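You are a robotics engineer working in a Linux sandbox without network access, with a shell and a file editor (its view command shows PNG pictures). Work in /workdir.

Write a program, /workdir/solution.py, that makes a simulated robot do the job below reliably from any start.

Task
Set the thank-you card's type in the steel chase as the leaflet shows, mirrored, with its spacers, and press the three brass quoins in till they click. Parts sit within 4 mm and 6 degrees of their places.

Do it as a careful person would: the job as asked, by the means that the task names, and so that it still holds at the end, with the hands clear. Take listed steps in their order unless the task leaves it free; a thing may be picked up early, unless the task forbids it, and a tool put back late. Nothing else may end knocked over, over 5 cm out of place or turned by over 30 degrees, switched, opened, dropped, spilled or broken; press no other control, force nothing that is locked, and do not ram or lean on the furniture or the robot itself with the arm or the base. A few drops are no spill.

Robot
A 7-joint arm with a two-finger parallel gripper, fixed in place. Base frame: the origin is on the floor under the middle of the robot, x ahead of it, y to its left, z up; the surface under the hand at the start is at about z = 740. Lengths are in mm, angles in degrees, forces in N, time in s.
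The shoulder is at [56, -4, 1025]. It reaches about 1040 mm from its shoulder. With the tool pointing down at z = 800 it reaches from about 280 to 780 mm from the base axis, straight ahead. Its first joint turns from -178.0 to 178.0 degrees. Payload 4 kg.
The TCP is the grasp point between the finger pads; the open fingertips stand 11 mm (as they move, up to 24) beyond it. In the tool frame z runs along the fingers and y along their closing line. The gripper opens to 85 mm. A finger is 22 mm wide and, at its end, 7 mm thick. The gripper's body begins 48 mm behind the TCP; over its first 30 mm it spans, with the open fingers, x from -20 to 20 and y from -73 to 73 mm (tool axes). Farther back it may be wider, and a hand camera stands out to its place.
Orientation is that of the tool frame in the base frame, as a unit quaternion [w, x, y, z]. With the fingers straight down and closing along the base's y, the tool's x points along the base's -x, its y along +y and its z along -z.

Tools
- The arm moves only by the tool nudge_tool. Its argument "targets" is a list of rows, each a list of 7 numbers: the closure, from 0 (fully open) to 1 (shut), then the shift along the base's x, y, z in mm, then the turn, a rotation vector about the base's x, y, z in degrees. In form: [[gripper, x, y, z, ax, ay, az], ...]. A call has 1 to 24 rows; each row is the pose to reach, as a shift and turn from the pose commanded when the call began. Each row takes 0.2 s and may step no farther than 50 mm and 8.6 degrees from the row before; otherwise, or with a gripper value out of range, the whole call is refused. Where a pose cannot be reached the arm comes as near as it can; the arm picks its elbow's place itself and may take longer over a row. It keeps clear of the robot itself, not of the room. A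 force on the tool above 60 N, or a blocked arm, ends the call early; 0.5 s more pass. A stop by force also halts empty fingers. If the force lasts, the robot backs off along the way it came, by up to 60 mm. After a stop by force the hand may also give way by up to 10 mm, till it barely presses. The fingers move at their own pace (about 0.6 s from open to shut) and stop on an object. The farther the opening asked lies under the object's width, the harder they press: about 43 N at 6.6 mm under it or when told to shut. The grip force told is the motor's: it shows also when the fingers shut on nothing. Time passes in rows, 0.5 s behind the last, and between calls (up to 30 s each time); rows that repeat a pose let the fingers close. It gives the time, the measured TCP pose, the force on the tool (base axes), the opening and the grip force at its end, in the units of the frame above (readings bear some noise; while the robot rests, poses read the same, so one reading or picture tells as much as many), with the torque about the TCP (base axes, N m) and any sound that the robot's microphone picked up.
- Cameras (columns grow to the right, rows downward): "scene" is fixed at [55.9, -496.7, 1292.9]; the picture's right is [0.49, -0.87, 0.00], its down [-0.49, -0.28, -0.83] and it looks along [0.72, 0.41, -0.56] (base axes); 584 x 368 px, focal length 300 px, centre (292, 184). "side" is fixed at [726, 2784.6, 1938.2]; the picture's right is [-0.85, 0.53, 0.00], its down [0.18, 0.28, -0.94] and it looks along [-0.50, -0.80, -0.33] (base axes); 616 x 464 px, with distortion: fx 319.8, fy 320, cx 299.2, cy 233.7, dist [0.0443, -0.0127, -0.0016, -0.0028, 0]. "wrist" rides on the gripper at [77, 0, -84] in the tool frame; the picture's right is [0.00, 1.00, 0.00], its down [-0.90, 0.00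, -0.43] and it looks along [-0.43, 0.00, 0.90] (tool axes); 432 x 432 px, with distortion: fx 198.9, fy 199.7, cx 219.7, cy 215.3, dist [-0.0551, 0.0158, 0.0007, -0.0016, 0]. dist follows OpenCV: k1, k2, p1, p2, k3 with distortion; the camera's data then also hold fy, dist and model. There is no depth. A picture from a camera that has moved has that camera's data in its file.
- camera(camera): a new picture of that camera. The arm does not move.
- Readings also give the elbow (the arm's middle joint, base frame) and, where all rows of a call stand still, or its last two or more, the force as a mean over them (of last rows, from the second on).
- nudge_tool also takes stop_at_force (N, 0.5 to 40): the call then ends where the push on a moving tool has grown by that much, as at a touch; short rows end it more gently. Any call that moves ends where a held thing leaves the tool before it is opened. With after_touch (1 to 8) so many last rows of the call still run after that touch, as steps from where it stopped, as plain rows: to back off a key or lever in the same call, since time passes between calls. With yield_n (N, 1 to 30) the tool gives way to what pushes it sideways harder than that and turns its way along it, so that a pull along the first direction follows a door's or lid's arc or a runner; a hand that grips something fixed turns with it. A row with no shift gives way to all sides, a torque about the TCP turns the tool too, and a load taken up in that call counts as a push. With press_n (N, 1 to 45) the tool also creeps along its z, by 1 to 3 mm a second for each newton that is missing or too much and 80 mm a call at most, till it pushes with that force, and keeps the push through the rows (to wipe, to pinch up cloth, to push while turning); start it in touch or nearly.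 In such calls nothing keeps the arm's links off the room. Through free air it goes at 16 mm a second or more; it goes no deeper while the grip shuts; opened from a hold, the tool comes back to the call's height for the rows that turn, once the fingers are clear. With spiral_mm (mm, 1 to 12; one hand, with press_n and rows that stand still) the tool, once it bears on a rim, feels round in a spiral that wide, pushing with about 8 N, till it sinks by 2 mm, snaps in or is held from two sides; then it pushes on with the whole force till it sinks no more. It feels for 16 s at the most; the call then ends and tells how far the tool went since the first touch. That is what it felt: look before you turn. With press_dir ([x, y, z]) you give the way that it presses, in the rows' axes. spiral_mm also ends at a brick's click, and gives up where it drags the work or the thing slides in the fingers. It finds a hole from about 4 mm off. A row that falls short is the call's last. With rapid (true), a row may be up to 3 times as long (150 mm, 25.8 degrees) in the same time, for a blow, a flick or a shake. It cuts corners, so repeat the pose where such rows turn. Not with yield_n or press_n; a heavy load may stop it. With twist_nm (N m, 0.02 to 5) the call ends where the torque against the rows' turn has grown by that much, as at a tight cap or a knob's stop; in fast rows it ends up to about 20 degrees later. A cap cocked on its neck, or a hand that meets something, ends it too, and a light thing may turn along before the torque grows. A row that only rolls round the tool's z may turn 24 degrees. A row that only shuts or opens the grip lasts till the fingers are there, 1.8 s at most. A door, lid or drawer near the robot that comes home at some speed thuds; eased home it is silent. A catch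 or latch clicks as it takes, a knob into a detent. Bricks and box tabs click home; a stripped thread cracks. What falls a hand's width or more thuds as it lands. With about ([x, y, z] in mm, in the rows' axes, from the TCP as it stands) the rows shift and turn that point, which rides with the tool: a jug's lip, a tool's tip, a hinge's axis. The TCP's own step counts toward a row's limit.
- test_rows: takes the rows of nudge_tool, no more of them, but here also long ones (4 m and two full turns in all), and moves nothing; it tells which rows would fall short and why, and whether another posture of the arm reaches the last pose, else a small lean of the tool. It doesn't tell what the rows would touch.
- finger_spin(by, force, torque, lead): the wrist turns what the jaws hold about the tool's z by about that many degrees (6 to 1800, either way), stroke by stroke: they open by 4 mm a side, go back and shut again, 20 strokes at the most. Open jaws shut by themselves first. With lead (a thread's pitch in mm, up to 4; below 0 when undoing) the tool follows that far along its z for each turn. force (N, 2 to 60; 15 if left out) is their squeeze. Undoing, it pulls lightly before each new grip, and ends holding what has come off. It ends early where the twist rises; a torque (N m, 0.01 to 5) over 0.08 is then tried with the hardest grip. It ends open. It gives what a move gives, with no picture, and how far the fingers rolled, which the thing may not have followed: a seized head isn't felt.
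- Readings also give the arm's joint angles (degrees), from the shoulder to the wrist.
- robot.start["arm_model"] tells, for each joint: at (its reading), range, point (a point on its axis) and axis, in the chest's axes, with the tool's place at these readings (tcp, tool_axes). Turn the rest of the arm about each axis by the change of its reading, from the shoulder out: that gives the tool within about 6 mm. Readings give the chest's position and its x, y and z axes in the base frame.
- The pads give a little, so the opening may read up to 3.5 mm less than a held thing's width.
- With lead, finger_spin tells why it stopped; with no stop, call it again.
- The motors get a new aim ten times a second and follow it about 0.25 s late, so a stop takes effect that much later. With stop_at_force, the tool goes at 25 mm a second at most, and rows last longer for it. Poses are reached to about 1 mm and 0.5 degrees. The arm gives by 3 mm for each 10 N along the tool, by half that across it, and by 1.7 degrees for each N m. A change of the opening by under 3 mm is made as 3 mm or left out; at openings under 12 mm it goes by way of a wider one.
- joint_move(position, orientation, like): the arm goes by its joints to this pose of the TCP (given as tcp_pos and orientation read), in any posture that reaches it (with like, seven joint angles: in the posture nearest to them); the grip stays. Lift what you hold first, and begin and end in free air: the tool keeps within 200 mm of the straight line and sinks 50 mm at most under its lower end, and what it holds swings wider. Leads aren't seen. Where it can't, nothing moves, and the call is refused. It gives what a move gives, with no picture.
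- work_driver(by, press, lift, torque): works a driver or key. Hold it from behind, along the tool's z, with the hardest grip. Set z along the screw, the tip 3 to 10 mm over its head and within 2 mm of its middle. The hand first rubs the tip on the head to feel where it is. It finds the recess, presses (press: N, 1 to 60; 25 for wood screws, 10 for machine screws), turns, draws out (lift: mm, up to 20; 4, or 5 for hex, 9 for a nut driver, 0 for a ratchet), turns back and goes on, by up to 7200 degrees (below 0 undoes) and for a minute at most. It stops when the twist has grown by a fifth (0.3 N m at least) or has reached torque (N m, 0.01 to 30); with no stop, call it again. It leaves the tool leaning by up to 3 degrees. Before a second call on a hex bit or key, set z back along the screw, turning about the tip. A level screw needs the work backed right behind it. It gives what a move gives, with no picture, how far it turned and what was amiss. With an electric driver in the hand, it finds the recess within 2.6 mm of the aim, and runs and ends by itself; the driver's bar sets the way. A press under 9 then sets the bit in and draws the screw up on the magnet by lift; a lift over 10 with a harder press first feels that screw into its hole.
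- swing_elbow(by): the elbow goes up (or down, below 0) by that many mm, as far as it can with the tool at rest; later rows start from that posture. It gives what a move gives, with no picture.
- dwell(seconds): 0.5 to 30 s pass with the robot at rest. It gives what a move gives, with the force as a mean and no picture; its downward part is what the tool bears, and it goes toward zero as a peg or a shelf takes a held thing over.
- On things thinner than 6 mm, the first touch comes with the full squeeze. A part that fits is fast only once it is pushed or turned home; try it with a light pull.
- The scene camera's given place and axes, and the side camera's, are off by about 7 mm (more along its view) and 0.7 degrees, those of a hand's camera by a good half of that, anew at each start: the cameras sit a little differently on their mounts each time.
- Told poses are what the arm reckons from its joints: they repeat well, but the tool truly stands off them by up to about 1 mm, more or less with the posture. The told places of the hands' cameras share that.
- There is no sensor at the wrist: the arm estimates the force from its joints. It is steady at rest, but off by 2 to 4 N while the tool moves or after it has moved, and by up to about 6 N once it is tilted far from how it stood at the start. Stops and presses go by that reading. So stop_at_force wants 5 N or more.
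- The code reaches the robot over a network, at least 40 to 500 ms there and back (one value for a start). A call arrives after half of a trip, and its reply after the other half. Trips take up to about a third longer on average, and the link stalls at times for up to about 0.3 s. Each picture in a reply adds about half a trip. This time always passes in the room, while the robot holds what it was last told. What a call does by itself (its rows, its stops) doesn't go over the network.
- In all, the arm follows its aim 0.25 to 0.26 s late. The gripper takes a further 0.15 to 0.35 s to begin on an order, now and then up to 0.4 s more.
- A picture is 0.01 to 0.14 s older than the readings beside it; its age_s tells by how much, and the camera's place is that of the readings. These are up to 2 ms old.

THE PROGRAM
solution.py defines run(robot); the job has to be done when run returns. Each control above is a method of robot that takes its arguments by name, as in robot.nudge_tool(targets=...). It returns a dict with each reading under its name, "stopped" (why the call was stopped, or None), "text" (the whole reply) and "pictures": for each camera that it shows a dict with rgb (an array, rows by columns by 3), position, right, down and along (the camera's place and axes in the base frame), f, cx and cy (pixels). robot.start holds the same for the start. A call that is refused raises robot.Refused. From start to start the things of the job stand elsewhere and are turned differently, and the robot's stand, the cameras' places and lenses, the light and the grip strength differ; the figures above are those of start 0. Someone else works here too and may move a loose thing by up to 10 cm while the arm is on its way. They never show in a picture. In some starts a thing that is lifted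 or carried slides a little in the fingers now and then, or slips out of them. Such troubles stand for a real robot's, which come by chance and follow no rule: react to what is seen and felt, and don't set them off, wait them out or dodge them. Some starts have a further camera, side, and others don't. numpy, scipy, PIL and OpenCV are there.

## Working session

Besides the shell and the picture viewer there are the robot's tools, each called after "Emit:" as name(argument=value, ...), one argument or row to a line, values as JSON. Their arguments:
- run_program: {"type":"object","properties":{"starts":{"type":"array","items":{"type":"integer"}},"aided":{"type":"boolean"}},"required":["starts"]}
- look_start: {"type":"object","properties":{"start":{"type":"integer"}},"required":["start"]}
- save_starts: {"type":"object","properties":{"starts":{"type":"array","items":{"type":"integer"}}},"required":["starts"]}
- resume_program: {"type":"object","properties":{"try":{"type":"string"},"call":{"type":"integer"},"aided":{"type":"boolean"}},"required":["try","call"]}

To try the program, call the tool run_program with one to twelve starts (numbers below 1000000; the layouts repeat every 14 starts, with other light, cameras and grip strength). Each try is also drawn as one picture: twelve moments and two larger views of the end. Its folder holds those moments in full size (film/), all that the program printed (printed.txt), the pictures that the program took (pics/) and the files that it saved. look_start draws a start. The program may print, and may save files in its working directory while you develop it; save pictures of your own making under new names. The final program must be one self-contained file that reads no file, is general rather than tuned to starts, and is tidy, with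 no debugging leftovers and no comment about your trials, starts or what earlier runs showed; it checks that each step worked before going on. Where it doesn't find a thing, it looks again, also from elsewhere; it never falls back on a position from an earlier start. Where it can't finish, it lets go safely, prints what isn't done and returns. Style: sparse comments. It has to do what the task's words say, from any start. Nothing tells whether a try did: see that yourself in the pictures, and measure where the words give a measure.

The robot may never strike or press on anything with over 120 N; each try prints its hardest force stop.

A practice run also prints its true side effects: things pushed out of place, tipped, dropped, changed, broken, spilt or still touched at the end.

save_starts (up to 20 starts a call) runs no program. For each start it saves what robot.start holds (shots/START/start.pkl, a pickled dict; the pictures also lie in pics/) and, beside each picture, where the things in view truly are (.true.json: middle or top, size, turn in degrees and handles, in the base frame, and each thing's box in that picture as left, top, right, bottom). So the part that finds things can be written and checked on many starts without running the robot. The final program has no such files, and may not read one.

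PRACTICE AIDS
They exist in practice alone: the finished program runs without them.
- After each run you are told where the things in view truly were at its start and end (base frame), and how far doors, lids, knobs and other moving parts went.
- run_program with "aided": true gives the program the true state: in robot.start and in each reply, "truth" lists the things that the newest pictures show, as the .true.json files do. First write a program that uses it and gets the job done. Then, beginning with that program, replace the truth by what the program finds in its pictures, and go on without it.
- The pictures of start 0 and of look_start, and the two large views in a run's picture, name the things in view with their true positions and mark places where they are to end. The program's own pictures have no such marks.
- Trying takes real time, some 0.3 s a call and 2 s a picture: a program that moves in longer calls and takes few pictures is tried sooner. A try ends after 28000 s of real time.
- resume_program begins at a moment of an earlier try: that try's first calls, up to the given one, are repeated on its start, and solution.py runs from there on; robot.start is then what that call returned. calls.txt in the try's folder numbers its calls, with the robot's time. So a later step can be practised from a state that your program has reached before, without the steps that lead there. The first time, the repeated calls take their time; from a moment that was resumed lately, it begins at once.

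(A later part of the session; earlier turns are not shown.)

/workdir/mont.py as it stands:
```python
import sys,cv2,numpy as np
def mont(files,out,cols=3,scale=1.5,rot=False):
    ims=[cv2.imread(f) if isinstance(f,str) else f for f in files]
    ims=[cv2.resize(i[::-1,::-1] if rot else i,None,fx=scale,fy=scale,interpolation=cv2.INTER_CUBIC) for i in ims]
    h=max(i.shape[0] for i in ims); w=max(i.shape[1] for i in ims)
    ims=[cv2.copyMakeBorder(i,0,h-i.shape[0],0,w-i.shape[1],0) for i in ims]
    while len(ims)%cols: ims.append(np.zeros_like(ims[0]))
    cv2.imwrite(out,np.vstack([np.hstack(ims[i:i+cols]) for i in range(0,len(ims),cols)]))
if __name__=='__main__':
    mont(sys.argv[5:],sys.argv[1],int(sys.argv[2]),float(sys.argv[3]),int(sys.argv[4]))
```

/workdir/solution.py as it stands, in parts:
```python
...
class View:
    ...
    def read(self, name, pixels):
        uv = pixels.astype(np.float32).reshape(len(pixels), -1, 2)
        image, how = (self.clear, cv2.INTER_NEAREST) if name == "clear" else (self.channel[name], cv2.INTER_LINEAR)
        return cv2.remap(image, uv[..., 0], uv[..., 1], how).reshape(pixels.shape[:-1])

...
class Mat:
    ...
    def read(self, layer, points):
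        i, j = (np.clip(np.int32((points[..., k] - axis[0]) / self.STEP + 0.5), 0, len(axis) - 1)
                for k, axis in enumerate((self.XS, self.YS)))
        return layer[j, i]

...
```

Emit:
run_program(
  starts=[88,89,90,91,92,93,94,95,96,97,98,99],
)

```text
start 88: the program ran to its end; ended at 935 s after 531 calls; force stops 0; side effects: none; picture: runs/037_start88/film.png
truly, at the start (base frame, mm): steel chase middle [624.0, -151.0, 749.0], turned -90.0 degrees; wide dark spacer middle [598.0, -441.0, 747.0], turned 3.0 degrees; narrow dark spacer middle [647.0, -308.0, 747.0], turned 3.0 degrees; wide pale spacer middle [519.0, -682.0, 747.0], turned 29.0 degrees; letter t type middle [634.0, 210.0, 752.0], turned 178.0 degrees; letter h type middle [373.0, 109.0, 752.0], turned 40.0 degrees; letter a type middle [654.0, 304.0, 752.0], turned 90.0 degrees; letter n type middle [780.0, 101.0, 752.0], turned 27.0 degrees; letter k type middle [593.0, 93.0, 752.0], turned -1.0 degrees; narrow pale spacer middle [598.0, -374.0, 747.0], turned -10.0 degrees; heart ornament middle [442.0, 39.0, 752.0], turned 18.0 degrees; letter y type middle [444.0, -71.0, 752.0], turned 171.0 degrees; letter o type middle [694.0, 88.0, 752.0], turned 84.0 degrees; letter u type middle [474.0, 122.0, 752.0], turned -83.0 degrees; heart ornament middle [573.0, 210.0, 752.0], turned 149.0 degrees; narrow pale spacer middle [395.0, -313.0, 747.0], turned -114.0 degrees
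truly, at the end (base frame, mm): steel chase middle [624.0, -151.0, 749.0], turned -90.0 degrees; wide dark spacer middle [625.0, -59.0, 751.0], turned 0.0 degrees; narrow dark spacer middle [625.0, -230.0, 751.0], turned 0.0 degrees; wide pale spacer middle [692.0, -147.0, 751.0], turned -90.0 degrees; letter t type middle [654.0, -208.0, 756.0], turned -90.0 degrees; letter h type middle [654.0, -178.0, 756.0], turned -90.0 degrees; letter a type middle [654.0, -146.0, 756.0], turned -90.0 degrees; letter n type middle [654.0, -115.0, 756.0], turned -90.0 degrees; letter k type middle [654.0, -85.0, 756.0], turned -90.0 degrees; narrow pale spacer middle [624.0, -147.0, 751.0], turned -90.0 degrees; heart ornament middle [595.0, -86.0, 756.0], turned -90.0 degrees; letter y type middle [595.0, -176.0, 756.0], turned -90.0 degrees; letter o type middle [595.0, -144.0, 756.0], turned 90.0 degrees; letter u type middle [595.0, -115.0, 756.0], turned -90.0 degrees; heart ornament middle [595.0, -207.0, 756.0], turned -90.0 degrees; narrow pale spacer middle [565.0, -147.0, 751.0], turned -90.0 degrees
Setback at 618 s: the narrow dark spacer slipped out.
Setback at 666 s: the fingers missed the narrow dark spacer.
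Setback at 687 s: the fingers missed the narrow dark spacer.
The form is set and its three quoins have clicked.

start 89: the program ran to its end; ended at 806 s after 476 calls; force stops 0; side effects: none; picture: runs/037_start89/film.png
truly, at the start (base frame, mm): steel chase middle [636.0, 14.0, 749.0], turned -84.0 degrees; wide dark spacer middle [618.0, -292.0, 747.0], turned 1.0 degrees; narrow dark spacer middle [695.0, -237.0, 747.0], turned -171.0 degrees; wide pale spacer middle [570.0, -485.0, 747.0], turned -165.0 degrees; letter t type middle [721.0, 204.0, 752.0], turned 44.0 degrees; letter h type middle [621.0, 419.0, 752.0], turned 137.0 degrees; letter a type middle [582.0, 303.0, 752.0], turned 23.0 degrees; letter n type middle [448.0, 28.0, 752.0], turned -33.0 degrees; letter k type middle [725.0, 270.0, 752.0], turned -142.0 degrees; narrow pale spacer middle [385.0, -28.0, 747.0], turned -82.0 degrees; heart ornament middle [372.0, 205.0, 752.0], turned 13.0 degrees; letter y type middle [684.0, 349.0, 752.0], turned -8.0 degrees; letter o type middle [627.0, 208.0, 752.0], turned -176.0 degrees; letter u type middle [440.0, 93.0, 752.0], turned 87.0 degrees; heart ornament middle [357.0, 369.0, 752.0], turned -101.0 degrees; narrow pale spacer middle [493.0, -362.0, 747.0], turned -24.0 degrees
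truly, at the end (base frame, mm): steel chase middle [636.0, 14.0, 749.0], turned -84.0 degrees; wide dark spacer middle [628.0, 106.0, 751.0], turned 6.0 degrees; narrow dark spacer middle [645.0, -65.0, 751.0], turned -174.0 degrees; wide pale spacer middle [703.0, 25.0, 751.0], turned 96.0 degrees; letter t type middle [671.0, -40.0, 756.0], turned -84.0 degrees; letter h type middle [668.0, -11.0, 756.0], turned 96.0 degrees; letter a type middle [665.0, 21.0, 756.0], turned -84.0 degrees; letter n type middle [662.0, 53.0, 756.0], turned -84.0 degrees; letter k type middle [659.0, 82.0, 756.0], turned -84.0 degrees; narrow pale spacer middle [635.0, 18.0, 751.0], turned -85.0 degrees; heart ornament middle [600.0, 76.0, 756.0], turned -84.0 degrees; letter y type middle [609.0, -14.0, 756.0], turned -84.0 degrees; letter o type middle [606.0, 17.0, 756.0], turned 96.0 degrees; letter u type middle [603.0, 47.0, 756.0], turned -84.0 degrees; heart ornament middle [612.0, -45.0, 756.0], turned -84.0 degrees; narrow pale spacer middle [577.0, 12.0, 751.0], turned -85.0 degrees
Setback at 670 s: the fingers missed the quoin.
The form is set and its three quoins have clicked.

start 90: the program ran to its end; ended at 759 s after 477 calls; force stops 0; side effects: none; picture: runs/037_start90/film.png
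truly, at the start (base frame, mm): steel chase middle [627.0, -146.0, 749.0], turned -90.0 degrees; wide dark spacer middle [790.0, -485.0, 747.0], turned -175.0 degrees; narrow dark spacer middle [413.0, -326.0, 747.0], turned -20.0 degrees; wide pale spacer middle [757.0, -606.0, 747.0], turned -11.0 degrees; letter t type middle [709.0, 266.0, 752.0], turned -29.0 degrees; letter h type middle [526.0, 155.0, 752.0], turned -147.0 degrees; letter a type middle [665.0, 141.0, 752.0], turned -172.0 degrees; letter n type middle [525.0, 228.0, 752.0], turned -16.0 degrees; letter k type middle [522.0, 63.0, 752.0], turned 10.0 degrees; narrow pale spacer middle [640.0, -349.0, 747.0], turned -164.0 degrees; heart ornament middle [374.0, -61.0, 752.0], turned -61.0 degrees; letter y type middle [678.0, 53.0, 752.0], turned -114.0 degrees; letter o type middle [602.0, 196.0, 752.0], turned -19.0 degrees; letter u type middle [610.0, 352.0, 752.0], turned -172.0 degrees; heart ornament middle [766.0, 19.0, 752.0], turned 171.0 degrees; narrow pale spacer middle [551.0, -543.0, 747.0], turned 5.0 degrees
truly, at the end (base frame, mm): steel chase middle [627.0, -146.0, 749.0], turned -90.0 degrees; wide dark spacer middle [628.0, -54.0, 751.0], turned 180.0 degrees; narrow dark spacer middle [627.0, -225.0, 751.0], turned 0.0 degrees; wide pale spacer middle [694.0, -142.0, 751.0], turned -90.0 degrees; letter t type middle [656.0, -203.0, 756.0], turned -90.0 degrees; letter h type middle [656.0, -173.0, 756.0], turned 90.0 degrees; letter a type middle [656.0, -141.0, 756.0], turned -90.0 degrees; letter n type middle [656.0, -110.0, 756.0], turned -90.0 degrees; letter k type middle [656.0, -80.0, 756.0], turned -90.0 degrees; narrow pale spacer middle [627.0, -141.0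, 751.0], turned 90.0 degrees; heart ornament middle [597.0, -80.0, 756.0], turned -90.0 degrees; letter y type middle [597.0, -171.0, 756.0], turned -90.0 degrees; letter o type middle [597.0, -139.0, 756.0], turned -90.0 degrees; letter u type middle [597.0, -109.0, 756.0], turned -90.0 degrees; heart ornament middle [597.0, -202.0, 756.0], turned -90.0 degrees; narrow pale spacer middle [568.0, -141.0, 751.0], turned -90.0 degrees
The form is set and its three quoins have clicked.

start 91: the program ran to its end; ended at 875 s after 497 calls; force stops 0; side effects: none; picture: runs/037_start91/film.png
truly, at the start (base frame, mm): steel chase middle [550.0, -62.0, 749.0], turned -171.0 degrees; wide dark spacer middle [639.0, -346.0, 747.0], turned -4.0 degrees; narrow dark spacer middle [606.0, -252.0, 747.0], turned 0.0 degrees; wide pale spacer middle [656.0, -566.0, 747.0], turned -107.0 degrees; letter t type middle [438.0, 412.0, 752.0], turned -67.0 degrees; letter h type middle [743.0, 392.0, 752.0], turned -12.0 degrees; letter a type middle [576.0, 193.0, 752.0], turned -158.0 degrees; letter n type middle [482.0, 259.0, 752.0], turned -175.0 degrees; letter k type middle [735.0, -144.0, 752.0], turned 148.0 degrees; narrow pale spacer middle [612.0, -292.0, 747.0], turned -1.0 degrees; heart ornament middle [769.0, 146.0, 752.0], turned 0.0 degrees; letter y type middle [781.0, 59.0, 752.0], turned -12.0 degrees; letter o type middle [585.0, 385.0, 752.0], turned 166.0 degrees; letter u type middle [494.0, 129.0, 752.0], turned 34.0 degrees; heart ornament middle [664.0, 157.0, 752.0], turned -54.0 degrees; narrow pale spacer middle [646.0, -412.0, 747.0], turned 17.0 degrees
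truly, at the end (base frame, mm): steel chase middle [550.0, -62.0, 749.0], turned -171.0 degrees; wide dark spacer middle [641.0, -49.0, 751.0], turned -81.0 degrees; narrow dark spacer middle [472.0, -75.0, 751.0], turned -81.0 degrees; wide pale spacer middle [565.0, -129.0, 751.0], turned 9.0 degrees; letter t type middle [498.0, -101.0, 756.0], turned -171.0 degrees; letter h type middle [527.0, -96.0, 756.0], turned 9.0 degrees; letter a type middle [559.0, -91.0, 756.0], turned -171.0 degrees; letter n type middle [590.0, -86.0, 756.0], turned -171.0 degrees; letter k type middle [619.0, -82.0, 756.0], turned -171.0 degrees; narrow pale spacer middle [554.0, -62.0, 751.0], turned 9.0 degrees; heart ornament middle [490.0, -42.0, 756.0], turned -171.0 degrees; letter y type middle [520.0, -37.0, 756.0], turned -171.0 degrees; letter o type middle [552.0, -32.0, 756.0], turned -171.0 degrees; letter u type middle [581.0, -28.0, 756.0], turned -171.0 degrees; heart ornament middle [610.0, -23.0, 756.0], turned -171.0 degrees; narrow pale spacer middle [545.0, -4.0, 751.0], turned 9.0 degrees
The form is set and its three quoins have clicked.

start 92: the program ran to its end; ended at 862 s after 492 calls; force stops 0; side effects: none; picture: runs/037_start92/film.png
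truly, at the start (base frame, mm): steel chase middle [510.0, -46.0, 749.0], turned -91.0 degrees; wide dark spacer middle [693.0, -332.0, 747.0], turned 4.0 degrees; narrow dark spacer middle [730.0, -150.0, 747.0], turned 42.0 degrees; wide pale spacer middle [650.0, -603.0, 747.0], turned -9.0 degrees; letter t type middle [576.0, 344.0, 752.0], turned -177.0 degrees; letter h type middle [361.0, 242.0, 752.0], turned -148.0 degrees; letter a type middle [682.0, 144.0, 752.0], turned 129.0 degrees; letter n type middle [676.0, 255.0, 752.0], turned 118.0 degrees; letter k type middle [507.0, 314.0, 752.0], turned 91.0 degrees; narrow pale spacer middle [774.0, -542.0, 747.0], turned -76.0 degrees; heart ornament middle [780.0, 149.0, 752.0], turned -32.0 degrees; letter y type middle [702.0, -37.0, 752.0], turned 66.0 degrees; letter o type middle [788.0, 61.0, 752.0], turned 178.0 degrees; letter u type middle [392.0, 145.0, 752.0], turned -134.0 degrees; heart ornament middle [593.0, 168.0, 752.0], turned -156.0 degrees; narrow pale spacer middle [523.0, -432.0, 747.0], turned -40.0 degrees
truly, at the end (base frame, mm): steel chase middle [510.0, -46.0, 749.0], turned -91.0 degrees; wide dark spacer middle [511.0, 47.0, 751.0], turned -1.0 degrees; narrow dark spacer middle [510.0, -125.0, 751.0], turned -1.0 degrees; wide pale spacer middle [577.0, -42.0, 751.0], turned -91.0 degrees; letter t type middle [539.0, -103.0, 756.0], turned -91.0 degrees; letter h type middle [539.0, -74.0, 756.0], turned 89.0 degrees; letter a type middle [539.0, -41.0, 756.0], turned -91.0 degrees; letter n type middle [540.0, -10.0, 756.0], turned -91.0 degrees; letter k type middle [540.0, 20.0, 756.0], turned -91.0 degrees; narrow pale spacer middle [451.0, -41.0, 751.0],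 turned -91.0 degrees; heart ornament middle [480.0, -102.0, 756.0], turned -91.0 degrees; letter y type middle [480.0, -70.0, 756.0], turned -91.0 degrees; letter o type middle [480.0, -39.0, 756.0], turned 89.0 degrees; letter u type middle [481.0, -9.0, 756.0], turned -91.0 degrees; heart ornament middle [481.0, 20.0, 756.0], turned -91.0 degrees; narrow pale spacer middle [510.0, -41.0, 751.0], turned -91.0 degrees
Setback at 305 s: the fingers missed the H.
The form is set and its three quoins have clicked.

start 93: the program ran to its end; ended at 888 s after 525 calls; force stops 0; side effects: none; picture: runs/037_start93/film.png
truly, at the start (base frame, mm): steel chase middle [446.0, 41.0, 749.0], turned 3.0 degrees; wide dark spacer middle [829.0, -314.0, 747.0], turned 93.0 degrees; narrow dark spacer middle [664.0, -103.0, 747.0], turned 85.0 degrees; wide pale spacer middle [546.0, -536.0, 747.0], turned 131.0 degrees; letter t type middle [639.0, 394.0, 752.0], turned -76.0 degrees; letter h type middle [391.0, 400.0, 752.0], turned 142.0 degrees; letter a type middle [788.0, 319.0, 752.0], turned 122.0 degrees; letter n type middle [628.0, 139.0, 752.0], turned 53.0 degrees; letter k type middle [687.0, 306.0, 752.0], turned 62.0 degrees; narrow pale spacer middle [539.0, -277.0, 747.0], turned -2.0 degrees; heart ornament middle [527.0, 398.0, 752.0], turned -96.0 degrees; letter y type middle [793.0, 23.0, 752.0], turned -95.0 degrees; letter o type middle [540.0, 220.0, 752.0], turned 32.0 degrees; letter u type middle [515.0, 536.0, 752.0], turned 9.0 degrees; heart ornament middle [710.0, 166.0, 752.0], turned -166.0 degrees; narrow pale spacer middle [483.0, -218.0, 747.0], turned 17.0 degrees
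truly, at the end (base frame, mm): steel chase middle [446.0, 41.0, 749.0], turned 3.0 degrees; wide dark spacer middle [354.0, 37.0, 751.0], turned -87.0 degrees; narrow dark spacer middle [525.0, 46.0, 751.0], turned -87.0 degrees; wide pale spacer middle [438.0, 108.0, 751.0], turned -177.0 degrees; letter t type middle [501.0, 73.0, 756.0], turned 3.0 degrees; letter h type middle [472.0, 72.0, 756.0], turned -177.0 degrees; letter a type middle [440.0, 70.0, 756.0], turned 3.0 degrees; letter n type middle [408.0, 69.0, 756.0], turned 3.0 degrees; letter k type middle [379.0, 67.0, 756.0], turned 3.0 degrees; narrow pale spacer middle [441.0, 41.0, 751.0], turned 3.0 degrees; heart ornament middle [382.0, 8.0, 756.0], turned 3.0 degrees; letter y type middle [473.0, 12.0, 756.0], turned 3.0 degrees; letter o type middle [441.0, 11.0, 756.0], turned 3.0 degrees; letter u type middle [411.0, 10.0, 756.0], turned 3.0 degrees; heart ornament middle [503.0, 14.0, 756.0], turned 2.0 degrees; narrow pale spacer middle [444.0, -19.0, 751.0], turned 3.0 degrees
Setback at 498 s: the fingers missed the Y.
Setback at 656 s: the narrow dark spacer slipped out.
Setback at 823 s: the quoin slipped out.
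The form is set and its three quoins have clicked.

start 94: the program ran to its end; ended at 857 s after 498 calls; force stops 0; side effects: none; picture: runs/037_start94/film.png
truly, at the start (base frame, mm): steel chase middle [638.0, -164.0, 749.0], turned -87.0 degrees; wide dark spacer middle [541.0, -492.0, 747.0], turned -175.0 degrees; narrow dark spacer middle [627.0, -337.0, 747.0], turned -169.0 degrees; wide pale spacer middle [705.0, -536.0, 747.0], turned 65.0 degrees; letter t type middle [526.0, 291.0, 752.0], turned -33.0 degrees; letter h type middle [707.0, 93.0, 752.0], turned -170.0 degrees; letter a type middle [642.0, 23.0, 752.0], turned 118.0 degrees; letter n type middle [509.0, 89.0, 752.0], turned 31.0 degrees; letter k type middle [418.0, -189.0, 752.0], turned 159.0 degrees; narrow pale spacer middle [432.0, -375.0, 747.0], turned 156.0 degrees; heart ornament middle [620.0, 247.0, 752.0], turned -162.0 degrees; letter y type middle [488.0, 181.0, 752.0], turned -40.0 degrees; letter o type middle [397.0, -90.0, 752.0], turned 58.0 degrees; letter u type middle [764.0, 23.0, 752.0], turned 42.0 degrees; heart ornament middle [561.0, 159.0, 752.0], turned -152.0 degrees; narrow pale spacer middle [796.0, -515.0, 747.0], turned 100.0 degrees
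truly, at the end (base frame, mm): steel chase middle [638.0, -164.0, 749.0], turned -87.0 degrees; wide dark spacer middle [634.0, -72.0, 751.0], turned -177.0 degrees; narrow dark spacer middle [644.0, -243.0, 751.0], turned -177.0 degrees; wide pale spacer middle [705.0, -156.0, 751.0], turned 93.0 degrees; letter t type middle [671.0, -219.0, 756.0], turned -87.0 degrees; letter h type middle [669.0, -190.0, 756.0], turned 93.0 degrees; letter a type middle [667.0, -157.0, 756.0], turned -87.0 degrees; letter n type middle [665.0, -126.0, 756.0], turned -87.0 degrees; letter k type middle [664.0, -97.0, 756.0], turned -87.0 degrees; narrow pale spacer middle [638.0, -160.0, 751.0], turned 93.0 degrees; heart ornament middle [612.0, -222.0, 756.0], turned -87.0 degrees; letter y type middle [610.0, -191.0, 756.0], turned -87.0 degrees; letter o type middle [608.0, -159.0, 756.0], turned -87.0 degrees; letter u type middle [606.0, -129.0, 756.0], turned -87.0 degrees; heart ornament middle [605.0, -101.0, 756.0], turned -87.0 degrees; narrow pale spacer middle [579.0, -163.0, 751.0], turned 93.0 degrees
Setback at 539 s: the narrow pale spacer slipped out.
Setback at 696 s: the quoin slipped out.
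The form is set and its three quoins have clicked.

start 95: the program ran to its end; ended at 789 s after 481 calls; force stops 0; side effects: none; picture: runs/037_start95/film.png
truly, at the start (base frame, mm): steel chase middle [624.0, 99.0, 749.0], turned -90.0 degrees; wide dark spacer middle [761.0, -263.0, 747.0], turned 108.0 degrees; narrow dark spacer middle [656.0, -275.0, 747.0], turned -77.0 degrees; wide pale spacer middle [477.0, -353.0, 747.0], turned -160.0 degrees; letter t type middle [563.0, 281.0, 752.0], turned -151.0 degrees; letter h type middle [668.0, 392.0, 752.0], turned -179.0 degrees; letter a type middle [567.0, 561.0, 752.0], turned -174.0 degrees; letter n type middle [382.0, 487.0, 752.0], turned 141.0 degrees; letter k type middle [562.0, 481.0, 752.0], turned 155.0 degrees; narrow pale spacer middle [602.0, -162.0, 747.0], turned 1.0 degrees; heart ornament middle [451.0, 283.0, 752.0], turned 123.0 degrees; letter y type middle [765.0, 276.0, 752.0], turned -60.0 degrees; letter o type middle [378.0, 212.0, 752.0], turned -95.0 degrees; letter u type middle [426.0, 134.0, 752.0], turned -27.0 degrees; heart ornament middle [466.0, 357.0, 752.0], turned -47.0 degrees; narrow pale spacer middle [493.0, -228.0, 747.0], turned -11.0 degrees
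truly, at the end (base frame, mm): steel chase middle [624.0, 99.0, 749.0], turned -90.0 degrees; wide dark spacer middle [625.0, 191.0, 751.0], turned -180.0 degrees; narrow dark spacer middle [625.0, 20.0, 751.0], turned 0.0 degrees; wide pale spacer middle [692.0, 103.0, 751.0], turned -90.0 degrees; letter t type middle [654.0, 42.0, 756.0], turned -90.0 degrees; letter h type middle [654.0, 72.0, 756.0], turned -90.0 degrees; letter a type middle [654.0, 104.0, 756.0], turned -90.0 degrees; letter n type middle [654.0, 135.0, 756.0], turned 90.0 degrees; letter k type middle [654.0, 165.0, 756.0], turned -90.0 degrees; narrow pale spacer middle [624.0, 103.0, 751.0], turned 90.0 degrees; heart ornament middle [595.0, 43.0, 756.0], turned -90.0 degrees; letter y type middle [595.0, 74.0, 756.0], turned -90.0 degrees; letter o type middle [595.0, 106.0, 756.0], turned 90.0 degrees; letter u type middle [595.0, 136.0, 756.0], turned -90.0 degrees; heart ornament middle [595.0, 164.0, 756.0], turned -90.0 degrees; narrow pale spacer middle [565.0, 103.0, 751.0], turned 90.0 degrees
Setback at 649 s: the quoin slipped out.
The form is set and its three quoins have clicked.

start 96: the program ran to its end; ended at 769 s after 483 calls; force stops 0; side effects: none; picture: runs/037_start96/film.png
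truly, at the start (base frame, mm): steel chase middle [624.0, -101.0, 749.0], turned -90.0 degrees; wide dark spacer middle [634.0, -413.0, 747.0], turned 86.0 degrees; narrow dark spacer middle [683.0, -298.0, 747.0], turned -179.0 degrees; wide pale spacer middle [725.0, -411.0, 747.0], turned 92.0 degrees; letter t type middle [573.0, 185.0, 752.0], turned 74.0 degrees; letter h type middle [745.0, 193.0, 752.0], turned 160.0 degrees; letter a type middle [683.0, 99.0, 752.0], turned -40.0 degrees; letter n type middle [575.0, 88.0, 752.0], turned -30.0 degrees; letter k type middle [651.0, 351.0, 752.0], turned -74.0 degrees; narrow pale spacer middle [441.0, -78.0, 747.0], turned -120.0 degrees; heart ornament middle [406.0, 60.0, 752.0], turned 61.0 degrees; letter y type middle [748.0, 70.0, 752.0], turned -173.0 degrees; letter o type middle [556.0, 300.0, 752.0], turned 107.0 degrees; letter u type middle [467.0, 327.0, 752.0], turned 107.0 degrees; heart ornament middle [331.0, 16.0, 752.0], turned 115.0 degrees; narrow pale spacer middle [500.0, -327.0, 747.0], turned -25.0 degrees
truly, at the end (base frame, mm): steel chase middle [624.0, -101.0, 749.0], turned -90.0 degrees; wide dark spacer middle [625.0, -9.0, 751.0], turned -180.0 degrees; narrow dark spacer middle [625.0, -181.0, 751.0], turned -180.0 degrees; wide pale spacer middle [692.0, -97.0, 751.0], turned 90.0 degrees; letter t type middle [654.0, -158.0, 756.0], turned -90.0 degrees; letter h type middle [654.0, -128.0, 756.0], turned 90.0 degrees; letter a type middle [654.0, -96.0, 756.0], turned -90.0 degrees; letter n type middle [654.0, -65.0, 756.0], turned -90.0 degrees; letter k type middle [654.0, -35.0, 756.0], turned -90.0 degrees; narrow pale spacer middle [565.0, -97.0, 751.0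], turned 90.0 degrees; heart ornament middle [595.0, -36.0, 756.0], turned -90.0 degrees; letter y type middle [595.0, -126.0, 756.0], turned -90.0 degrees; letter o type middle [595.0, -94.0, 756.0], turned -90.0 degrees; letter u type middle [595.0, -64.0, 756.0], turned -90.0 degrees; heart ornament middle [595.0, -157.0, 756.0], turned -90.0 degrees; narrow pale spacer middle [624.0, -97.0, 751.0], turned -90.0 degrees
The form is set and its three quoins have clicked.

start 97: the program ran to its end; ended at 1000 s after 510 calls; force stops 0; side effects: none; picture: runs/037_start97/film.png
truly, at the start (base frame, mm): steel chase middle [482.0, -56.0, 749.0], turned -177.0 degrees; wide dark spacer middle [838.0, -442.0, 747.0], turned 112.0 degrees; narrow dark spacer middle [574.0, -245.0, 747.0], turned 5.0 degrees; wide pale spacer middle [663.0, -449.0, 747.0], turned 61.0 degrees; letter t type middle [712.0, 227.0, 752.0], turned -87.0 degrees; letter h type middle [571.0, 314.0, 752.0], turned -61.0 degrees; letter a type middle [730.0, 339.0, 752.0], turned 163.0 degrees; letter n type middle [540.0, 452.0, 752.0], turned -108.0 degrees; letter k type middle [780.0, 94.0, 752.0], turned 150.0 degrees; narrow pale spacer middle [381.0, -232.0, 747.0], turned 10.0 degrees; heart ornament middle [577.0, 382.0, 752.0], turned 163.0 degrees; letter y type middle [691.0, 164.0, 752.0], turned -29.0 degrees; letter o type middle [532.0, 106.0, 752.0], turned 2.0 degrees; letter u type middle [620.0, 236.0, 752.0], turned 84.0 degrees; heart ornament middle [791.0, 275.0, 752.0], turned 162.0 degrees; narrow pale spacer middle [503.0, -446.0, 747.0], turned -109.0 degrees
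truly, at the end (base frame, mm): steel chase middle [482.0, -56.0, 749.0], turned -177.0 degrees; wide dark spacer middle [574.0, -52.0, 751.0], turned 93.0 degrees; narrow dark spacer middle [402.0, -62.0, 751.0], turned -86.0 degrees; wide pale spacer middle [490.0, -123.0, 751.0], turned -177.0 degrees; letter t type middle [427.0, -89.0, 756.0], turned -177.0 degrees; letter h type middle [456.0, -87.0, 756.0], turned 3.0 degrees; letter a type middle [488.0, -85.0, 756.0], turned -177.0 degrees; letter n type middle [520.0, -83.0, 756.0], turned -177.0 degrees; letter k type middle [549.0, -82.0, 756.0], turned -177.0 degrees; narrow pale spacer middle [486.0, -56.0, 751.0], turned 3.0 degrees; heart ornament middle [545.0, -23.0, 756.0], turned -177.0 degrees; letter y type middle [455.0, -28.0, 756.0], turned -177.0 degrees; letter o type middle [486.0, -26.0, 756.0], turned 3.0 degrees; letter u type middle [516.0, -24.0, 756.0], turned -177.0 degrees; heart ornament middle [424.0, -30.0, 756.0], turned -177.0 degrees; narrow pale spacer middle [482.0, 3.0, 751.0], turned 3.0 degrees
The form is set and its three quoins have clicked.

start 98: the program ran to its end; ended at 784 s after 494 calls; force stops 0; side effects: none; picture: runs/037_start98/film.png
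truly, at the start (base frame, mm): steel chase middle [446.0, 35.0, 749.0], turned -41.0 degrees; wide dark spacer middle [750.0, -139.0, 747.0], turned 110.0 degrees; narrow dark spacer middle [592.0, -192.0, 747.0], turned 4.0 degrees; wide pale spacer middle [547.0, -511.0, 747.0], turned -32.0 degrees; letter t type middle [560.0, 488.0, 752.0], turned -46.0 degrees; letter h type middle [625.0, 246.0, 752.0], turned -108.0 degrees; letter a type middle [696.0, 74.0, 752.0], turned -14.0 degrees; letter n type middle [620.0, 375.0, 752.0], turned -11.0 degrees; letter k type middle [762.0, 79.0, 752.0], turned 93.0 degrees; narrow pale spacer middle [608.0, -272.0, 747.0], turned 4.0 degrees; heart ornament middle [472.0, 318.0, 752.0], turned 144.0 degrees; letter y type middle [659.0, -96.0, 752.0], turned 155.0 degrees; letter o type middle [750.0, 171.0, 752.0], turned -109.0 degrees; letter u type middle [785.0, 379.0, 752.0], turned -134.0 degrees; heart ornament middle [732.0, 279.0, 752.0], turned 90.0 degrees; narrow pale spacer middle [553.0, -357.0, 747.0], turned -22.0 degrees
truly, at the end (base frame, mm): steel chase middle [446.0, 35.0, 749.0], turned -40.0 degrees; wide dark spacer middle [377.0, 96.0, 751.0], turned -130.0 degrees; narrow dark spacer middle [507.0, -16.0, 751.0], turned 50.0 degrees; wide pale spacer middle [487.0, 90.0, 751.0], turned -41.0 degrees; letter t type middle [509.0, 21.0, 756.0], turned -41.0 degrees; letter h type middle [487.0, 40.0, 756.0], turned 139.0 degrees; letter a type middle [462.0, 61.0, 756.0], turned -41.0 degrees; letter n type middle [438.0, 81.0, 756.0], turned -41.0 degrees; letter k type middle [416.0, 100.0, 756.0], turned -41.0 degrees; narrow pale spacer middle [443.0, 38.0, 751.0], turned -41.0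 degrees; heart ornament middle [378.0, 55.0, 756.0], turned -40.0 degrees; letter y type middle [447.0, -4.0, 756.0], turned -41.0 degrees; letter o type middle [422.0, 17.0, 756.0], turned 139.0 degrees; letter u type middle [400.0, 37.0, 756.0], turned -40.0 degrees; heart ornament middle [470.0, -24.0, 756.0], turned -41.0 degrees; narrow pale spacer middle [405.0, -7.0, 751.0], turned -41.0 degrees
The form is set and its three quoins have clicked.

start 99: the program ran to its end; ended at 839 s after 475 calls; force stops 0; side effects: none; picture: runs/037_start99/film.png
truly, at the start (base frame, mm): steel chase middle [624.0, -101.0, 749.0], turned -90.0 degrees; wide dark spacer middle [582.0, -426.0, 747.0], turned -180.0 degrees; narrow dark spacer middle [580.0, -281.0, 747.0], turned -175.0 degrees; wide pale spacer middle [937.0, -336.0, 747.0], turned -175.0 degrees; letter t type middle [579.0, 225.0, 752.0], turned -48.0 degrees; letter h type middle [467.0, 203.0, 752.0], turned -81.0 degrees; letter a type middle [432.0, 74.0, 752.0], turned -20.0 degrees; letter n type middle [469.0, -83.0, 752.0], turned 165.0 degrees; letter k type middle [643.0, 92.0, 752.0], turned 131.0 degrees; narrow pale spacer middle [504.0, -348.0, 747.0], turned 12.0 degrees; heart ornament middle [560.0, 115.0, 752.0], turned -46.0 degrees; letter y type middle [779.0, 80.0, 752.0], turned 154.0 degrees; letter o type middle [786.0, -35.0, 752.0], turned -127.0 degrees; letter u type middle [644.0, 311.0, 752.0], turned -89.0 degrees; heart ornament middle [448.0, -15.0, 752.0], turned -172.0 degrees; narrow pale spacer middle [687.0, -555.0, 747.0], turned 166.0 degrees
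truly, at the end (base frame, mm): steel chase middle [624.0, -101.0, 749.0], turned -90.0 degrees; wide dark spacer middle [625.0, -9.0, 751.0], turned 180.0 degrees; narrow dark spacer middle [625.0, -181.0, 751.0], turned -180.0 degrees; wide pale spacer middle [692.0, -97.0, 751.0], turned 90.0 degrees; letter t type middle [653.0, -158.0, 756.0], turned -90.0 degrees; letter h type middle [654.0, -129.0, 756.0], turned -90.0 degrees; letter a type middle [654.0, -96.0, 756.0], turned -90.0 degrees; letter n type middle [654.0, -65.0, 756.0], turned 90.0 degrees; letter k type middle [654.0, -36.0, 756.0], turned -90.0 degrees; narrow pale spacer middle [624.0, -97.0, 751.0], turned -90.0 degrees; heart ornament middle [595.0, -36.0, 756.0], turned -90.0 degrees; letter y type middle [594.0, -126.0, 756.0], turned -90.0 degrees; letter o type middle [594.0, -95.0, 756.0], turned 90.0 degrees; letter u type middle [595.0, -65.0, 756.0], turned -90.0 degrees; heart ornament middle [594.0, -157.0, 756.0], turned -90.0 degrees; narrow pale spacer middle [565.0, -97.0, 751.0], turned 90.0 degrees
The form is set and its three quoins have clicked.
```

```bash
cd /workdir && python3 - <<'E'
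import re
src=open('meas36.py').read()
new='''D={
88:"624 -151 -90;625 -59 0;625 -230 0;692 -147 -90;654 -208 -90;654 -178 -90;654 -146 -90;654 -115 -90;654 -85 -90;624 -147 -90;595 -86 -90;595 -176 -90;595 -144 90;595 -115 -90;595 -207 -90;565 -147 -90",
89:"636 14 -84;628 106 6;645 -65 -174;703 25 96;671 -40 -84;668 -11 96;665 21 -84;662 53 -84;659 82 -84;635 18 -85;600 76 -84;609 -14 -84;606 17 96;603 47 -84;612 -45 -84;577 12 -85",
90:"627 -146 -90;628 -54 180;627 -225 0;694 -142 -90;656 -203 -90;656 -173 90;656 -141 -90;656 -110 -90;656 -80 -90;627 -141 90;597 -80 -90;597 -171 -90;597 -139 -90;597 -109 -90;597 -202 -90;568 -141 -90",
91:"550 -62 -171;641 -49 -81;472 -75 -81;565 -129 9;498 -101 -171;527 -96 9;559 -91 -171;590 -86 -171;619 -82 -171;554 -62 9;490 -42 -171;520 -37 -171;552 -32 -171;581 -28 -171;610 -23 -171;545 -4 9",
92:"510 -46 -91;511 47 -1;510 -125 -1;577 -42 -91;539 -103 -91;539 -74 89;539 -41 -91;540 -10 -91;540 20 -91;451 -41 -91;480 -102 -91;480 -70 -91;480 -39 89;481 -9 -91;481 20 -91;510 -41 -91",
93:"446 41 3;354 37 -87;525 46 -87;438 108 -177;501 73 3;472 72 -177;440 70 3;408 69 3;379 67 3;441 41 3;382 8 3;473 12 3;441 11 3;411 10 3;503 14 2;444 -19 3",
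94:"638 -164 -87;634 -72 -177;644 -243 -177;705 -156 93;671 -219 -87;669 -190 93;667 -157 -87;665 -126 -87;664 -97 -87;638 -160 93;612 -222 -87;610 -191 -87;608 -159 -87;606 -129 -87;605 -101 -87;579 -163 93",
95:"624 99 -90;625 191 -180;625 20 0;692 103 -90;654 42 -90;654 72 -90;654 104 -90;654 135 90;654 165 -90;624 103 90;595 43 -90;595 74 -90;595 106 90;595 136 -90;595 164 -90;565 103 90",
96:"624 -101 -90;625 -9 -180;625 -181 -180;692 -97 90;654 -158 -90;654 -128 90;654 -96 -90;654 -65 -90;654 -35 -90;565 -97 90;595 -36 -90;595 -126 -90;595 -94 -90;595 -64 -90;595 -157 -90;624 -97 -90",
97:"482 -56 -177;574 -52 93;402 -62 -86;490 -123 -177;427 -89 -177;456 -87 3;488 -85 -177;520 -83 -177;549 -82 -177;486 -56 3;545 -23 -177;455 -28 -177;486 -26 3;516 -24 -177;424 -30 -177;482 3 3",
98:"446 35 -40;377 96 -130;507 -16 50;487 90 -41;509 21 -41;487 40 139;462 61 -41;438 81 -41;416 100 -41;443 38 -41;378 55 -40;447 -4 -41;422 17 139;400 37 -40;470 -24 -41;405 -7 -41",
99:"624 -101 -90;625 -9 180;625 -181 -180;692 -97 90;653 -158 -90;654 -129 -90;654 -96 -90;654 -65 90;654 -36 -90;624 -97 -90;595 -36 -90;594 -126 -90;594 -95 90;595 -65 -90;594 -157 -90;565 -97 90"}
K='''
a=src.index('D={'); b=src.index('K={')
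exec(src[:a]+new+src[b+2:])
E
for s in $(seq 88 99); do ls runs/037_start$s/pics/*wrist.png | tail -1; done > last.txt; python3 mont.py m_last2.png 4 0.9 0 $(cat last.txt); cmp solution.py runs/037_start99/solution.py && echo same; grep -n "#dev\|pickle\|truth\|np.load\|imread" solution.py
```

```text
88 15 [1.9 0. ]
89 15 [1.2 1. ]
90 15 [1.7 0. ]
91 15 [1.7 0. ]
92 15 [1.9 0. ]
93 15 [1.4 1. ]
94 15 [1.5 0. ]
95 15 [1.9 0. ]
96 15 [1.9 0. ]
97 15 [1.5 1. ]
98 15 [2.2 1. ]
99 15 [1.2 0. ]
same
```

View /workdir/m_last2.png

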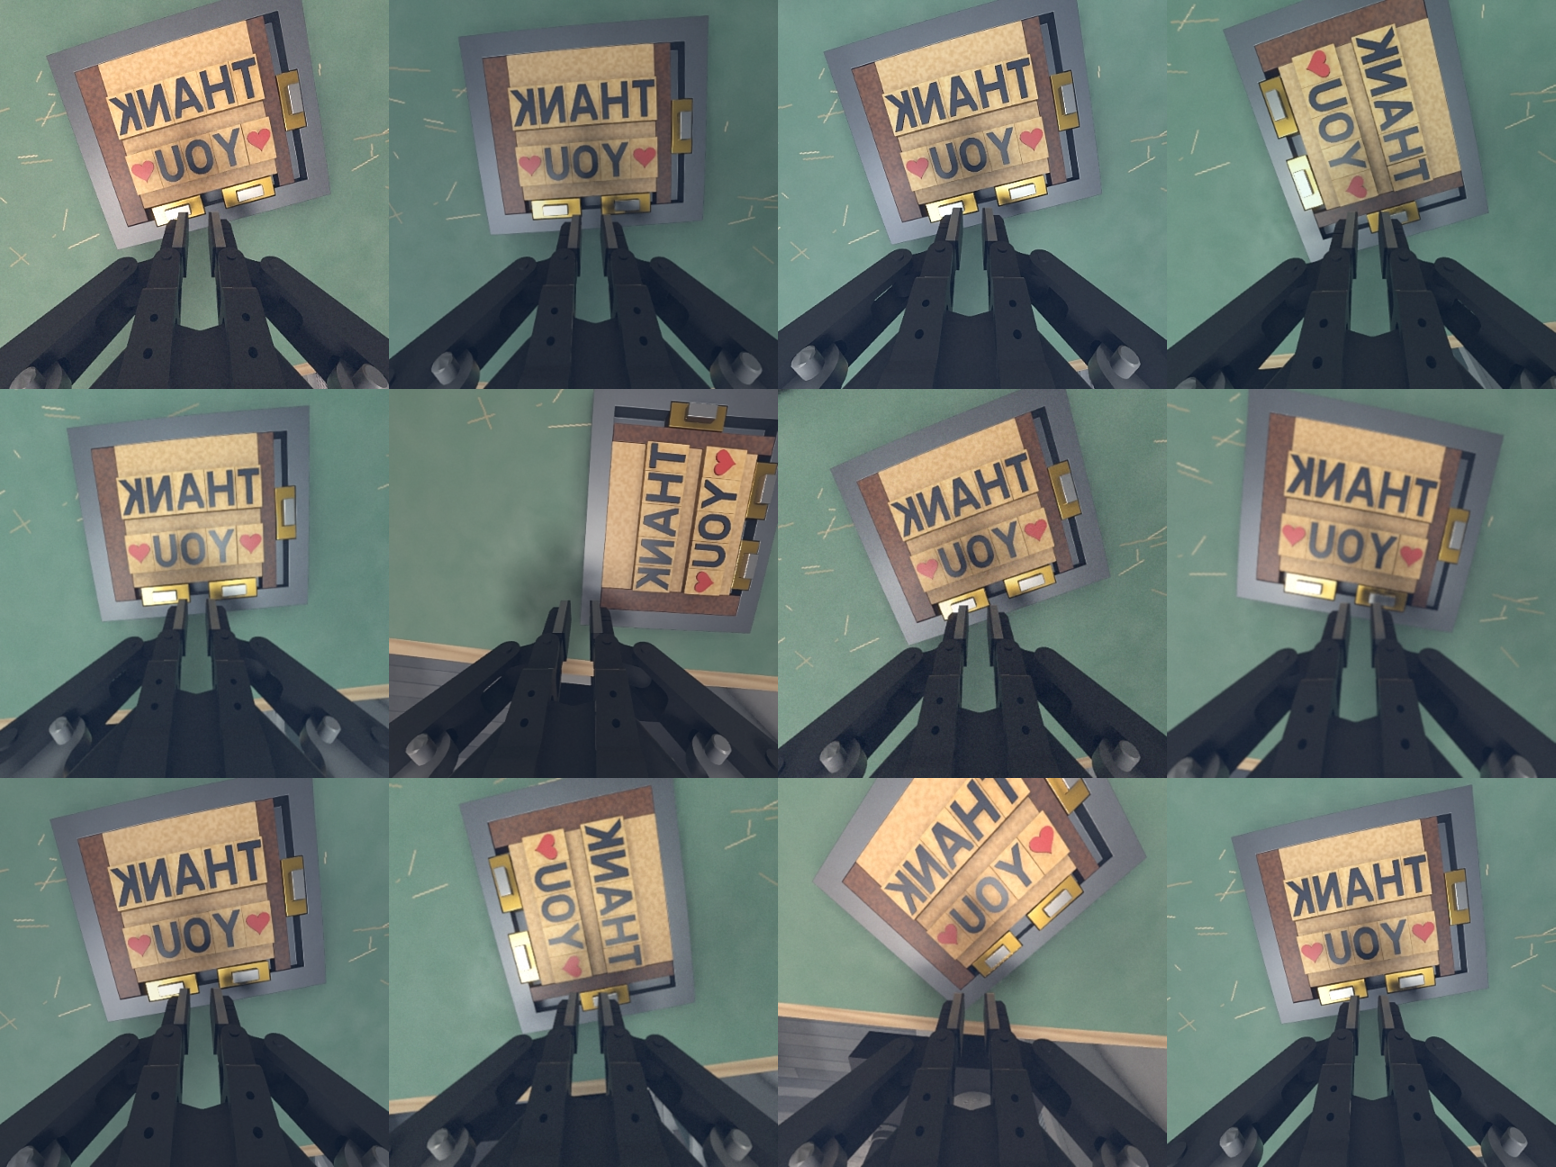

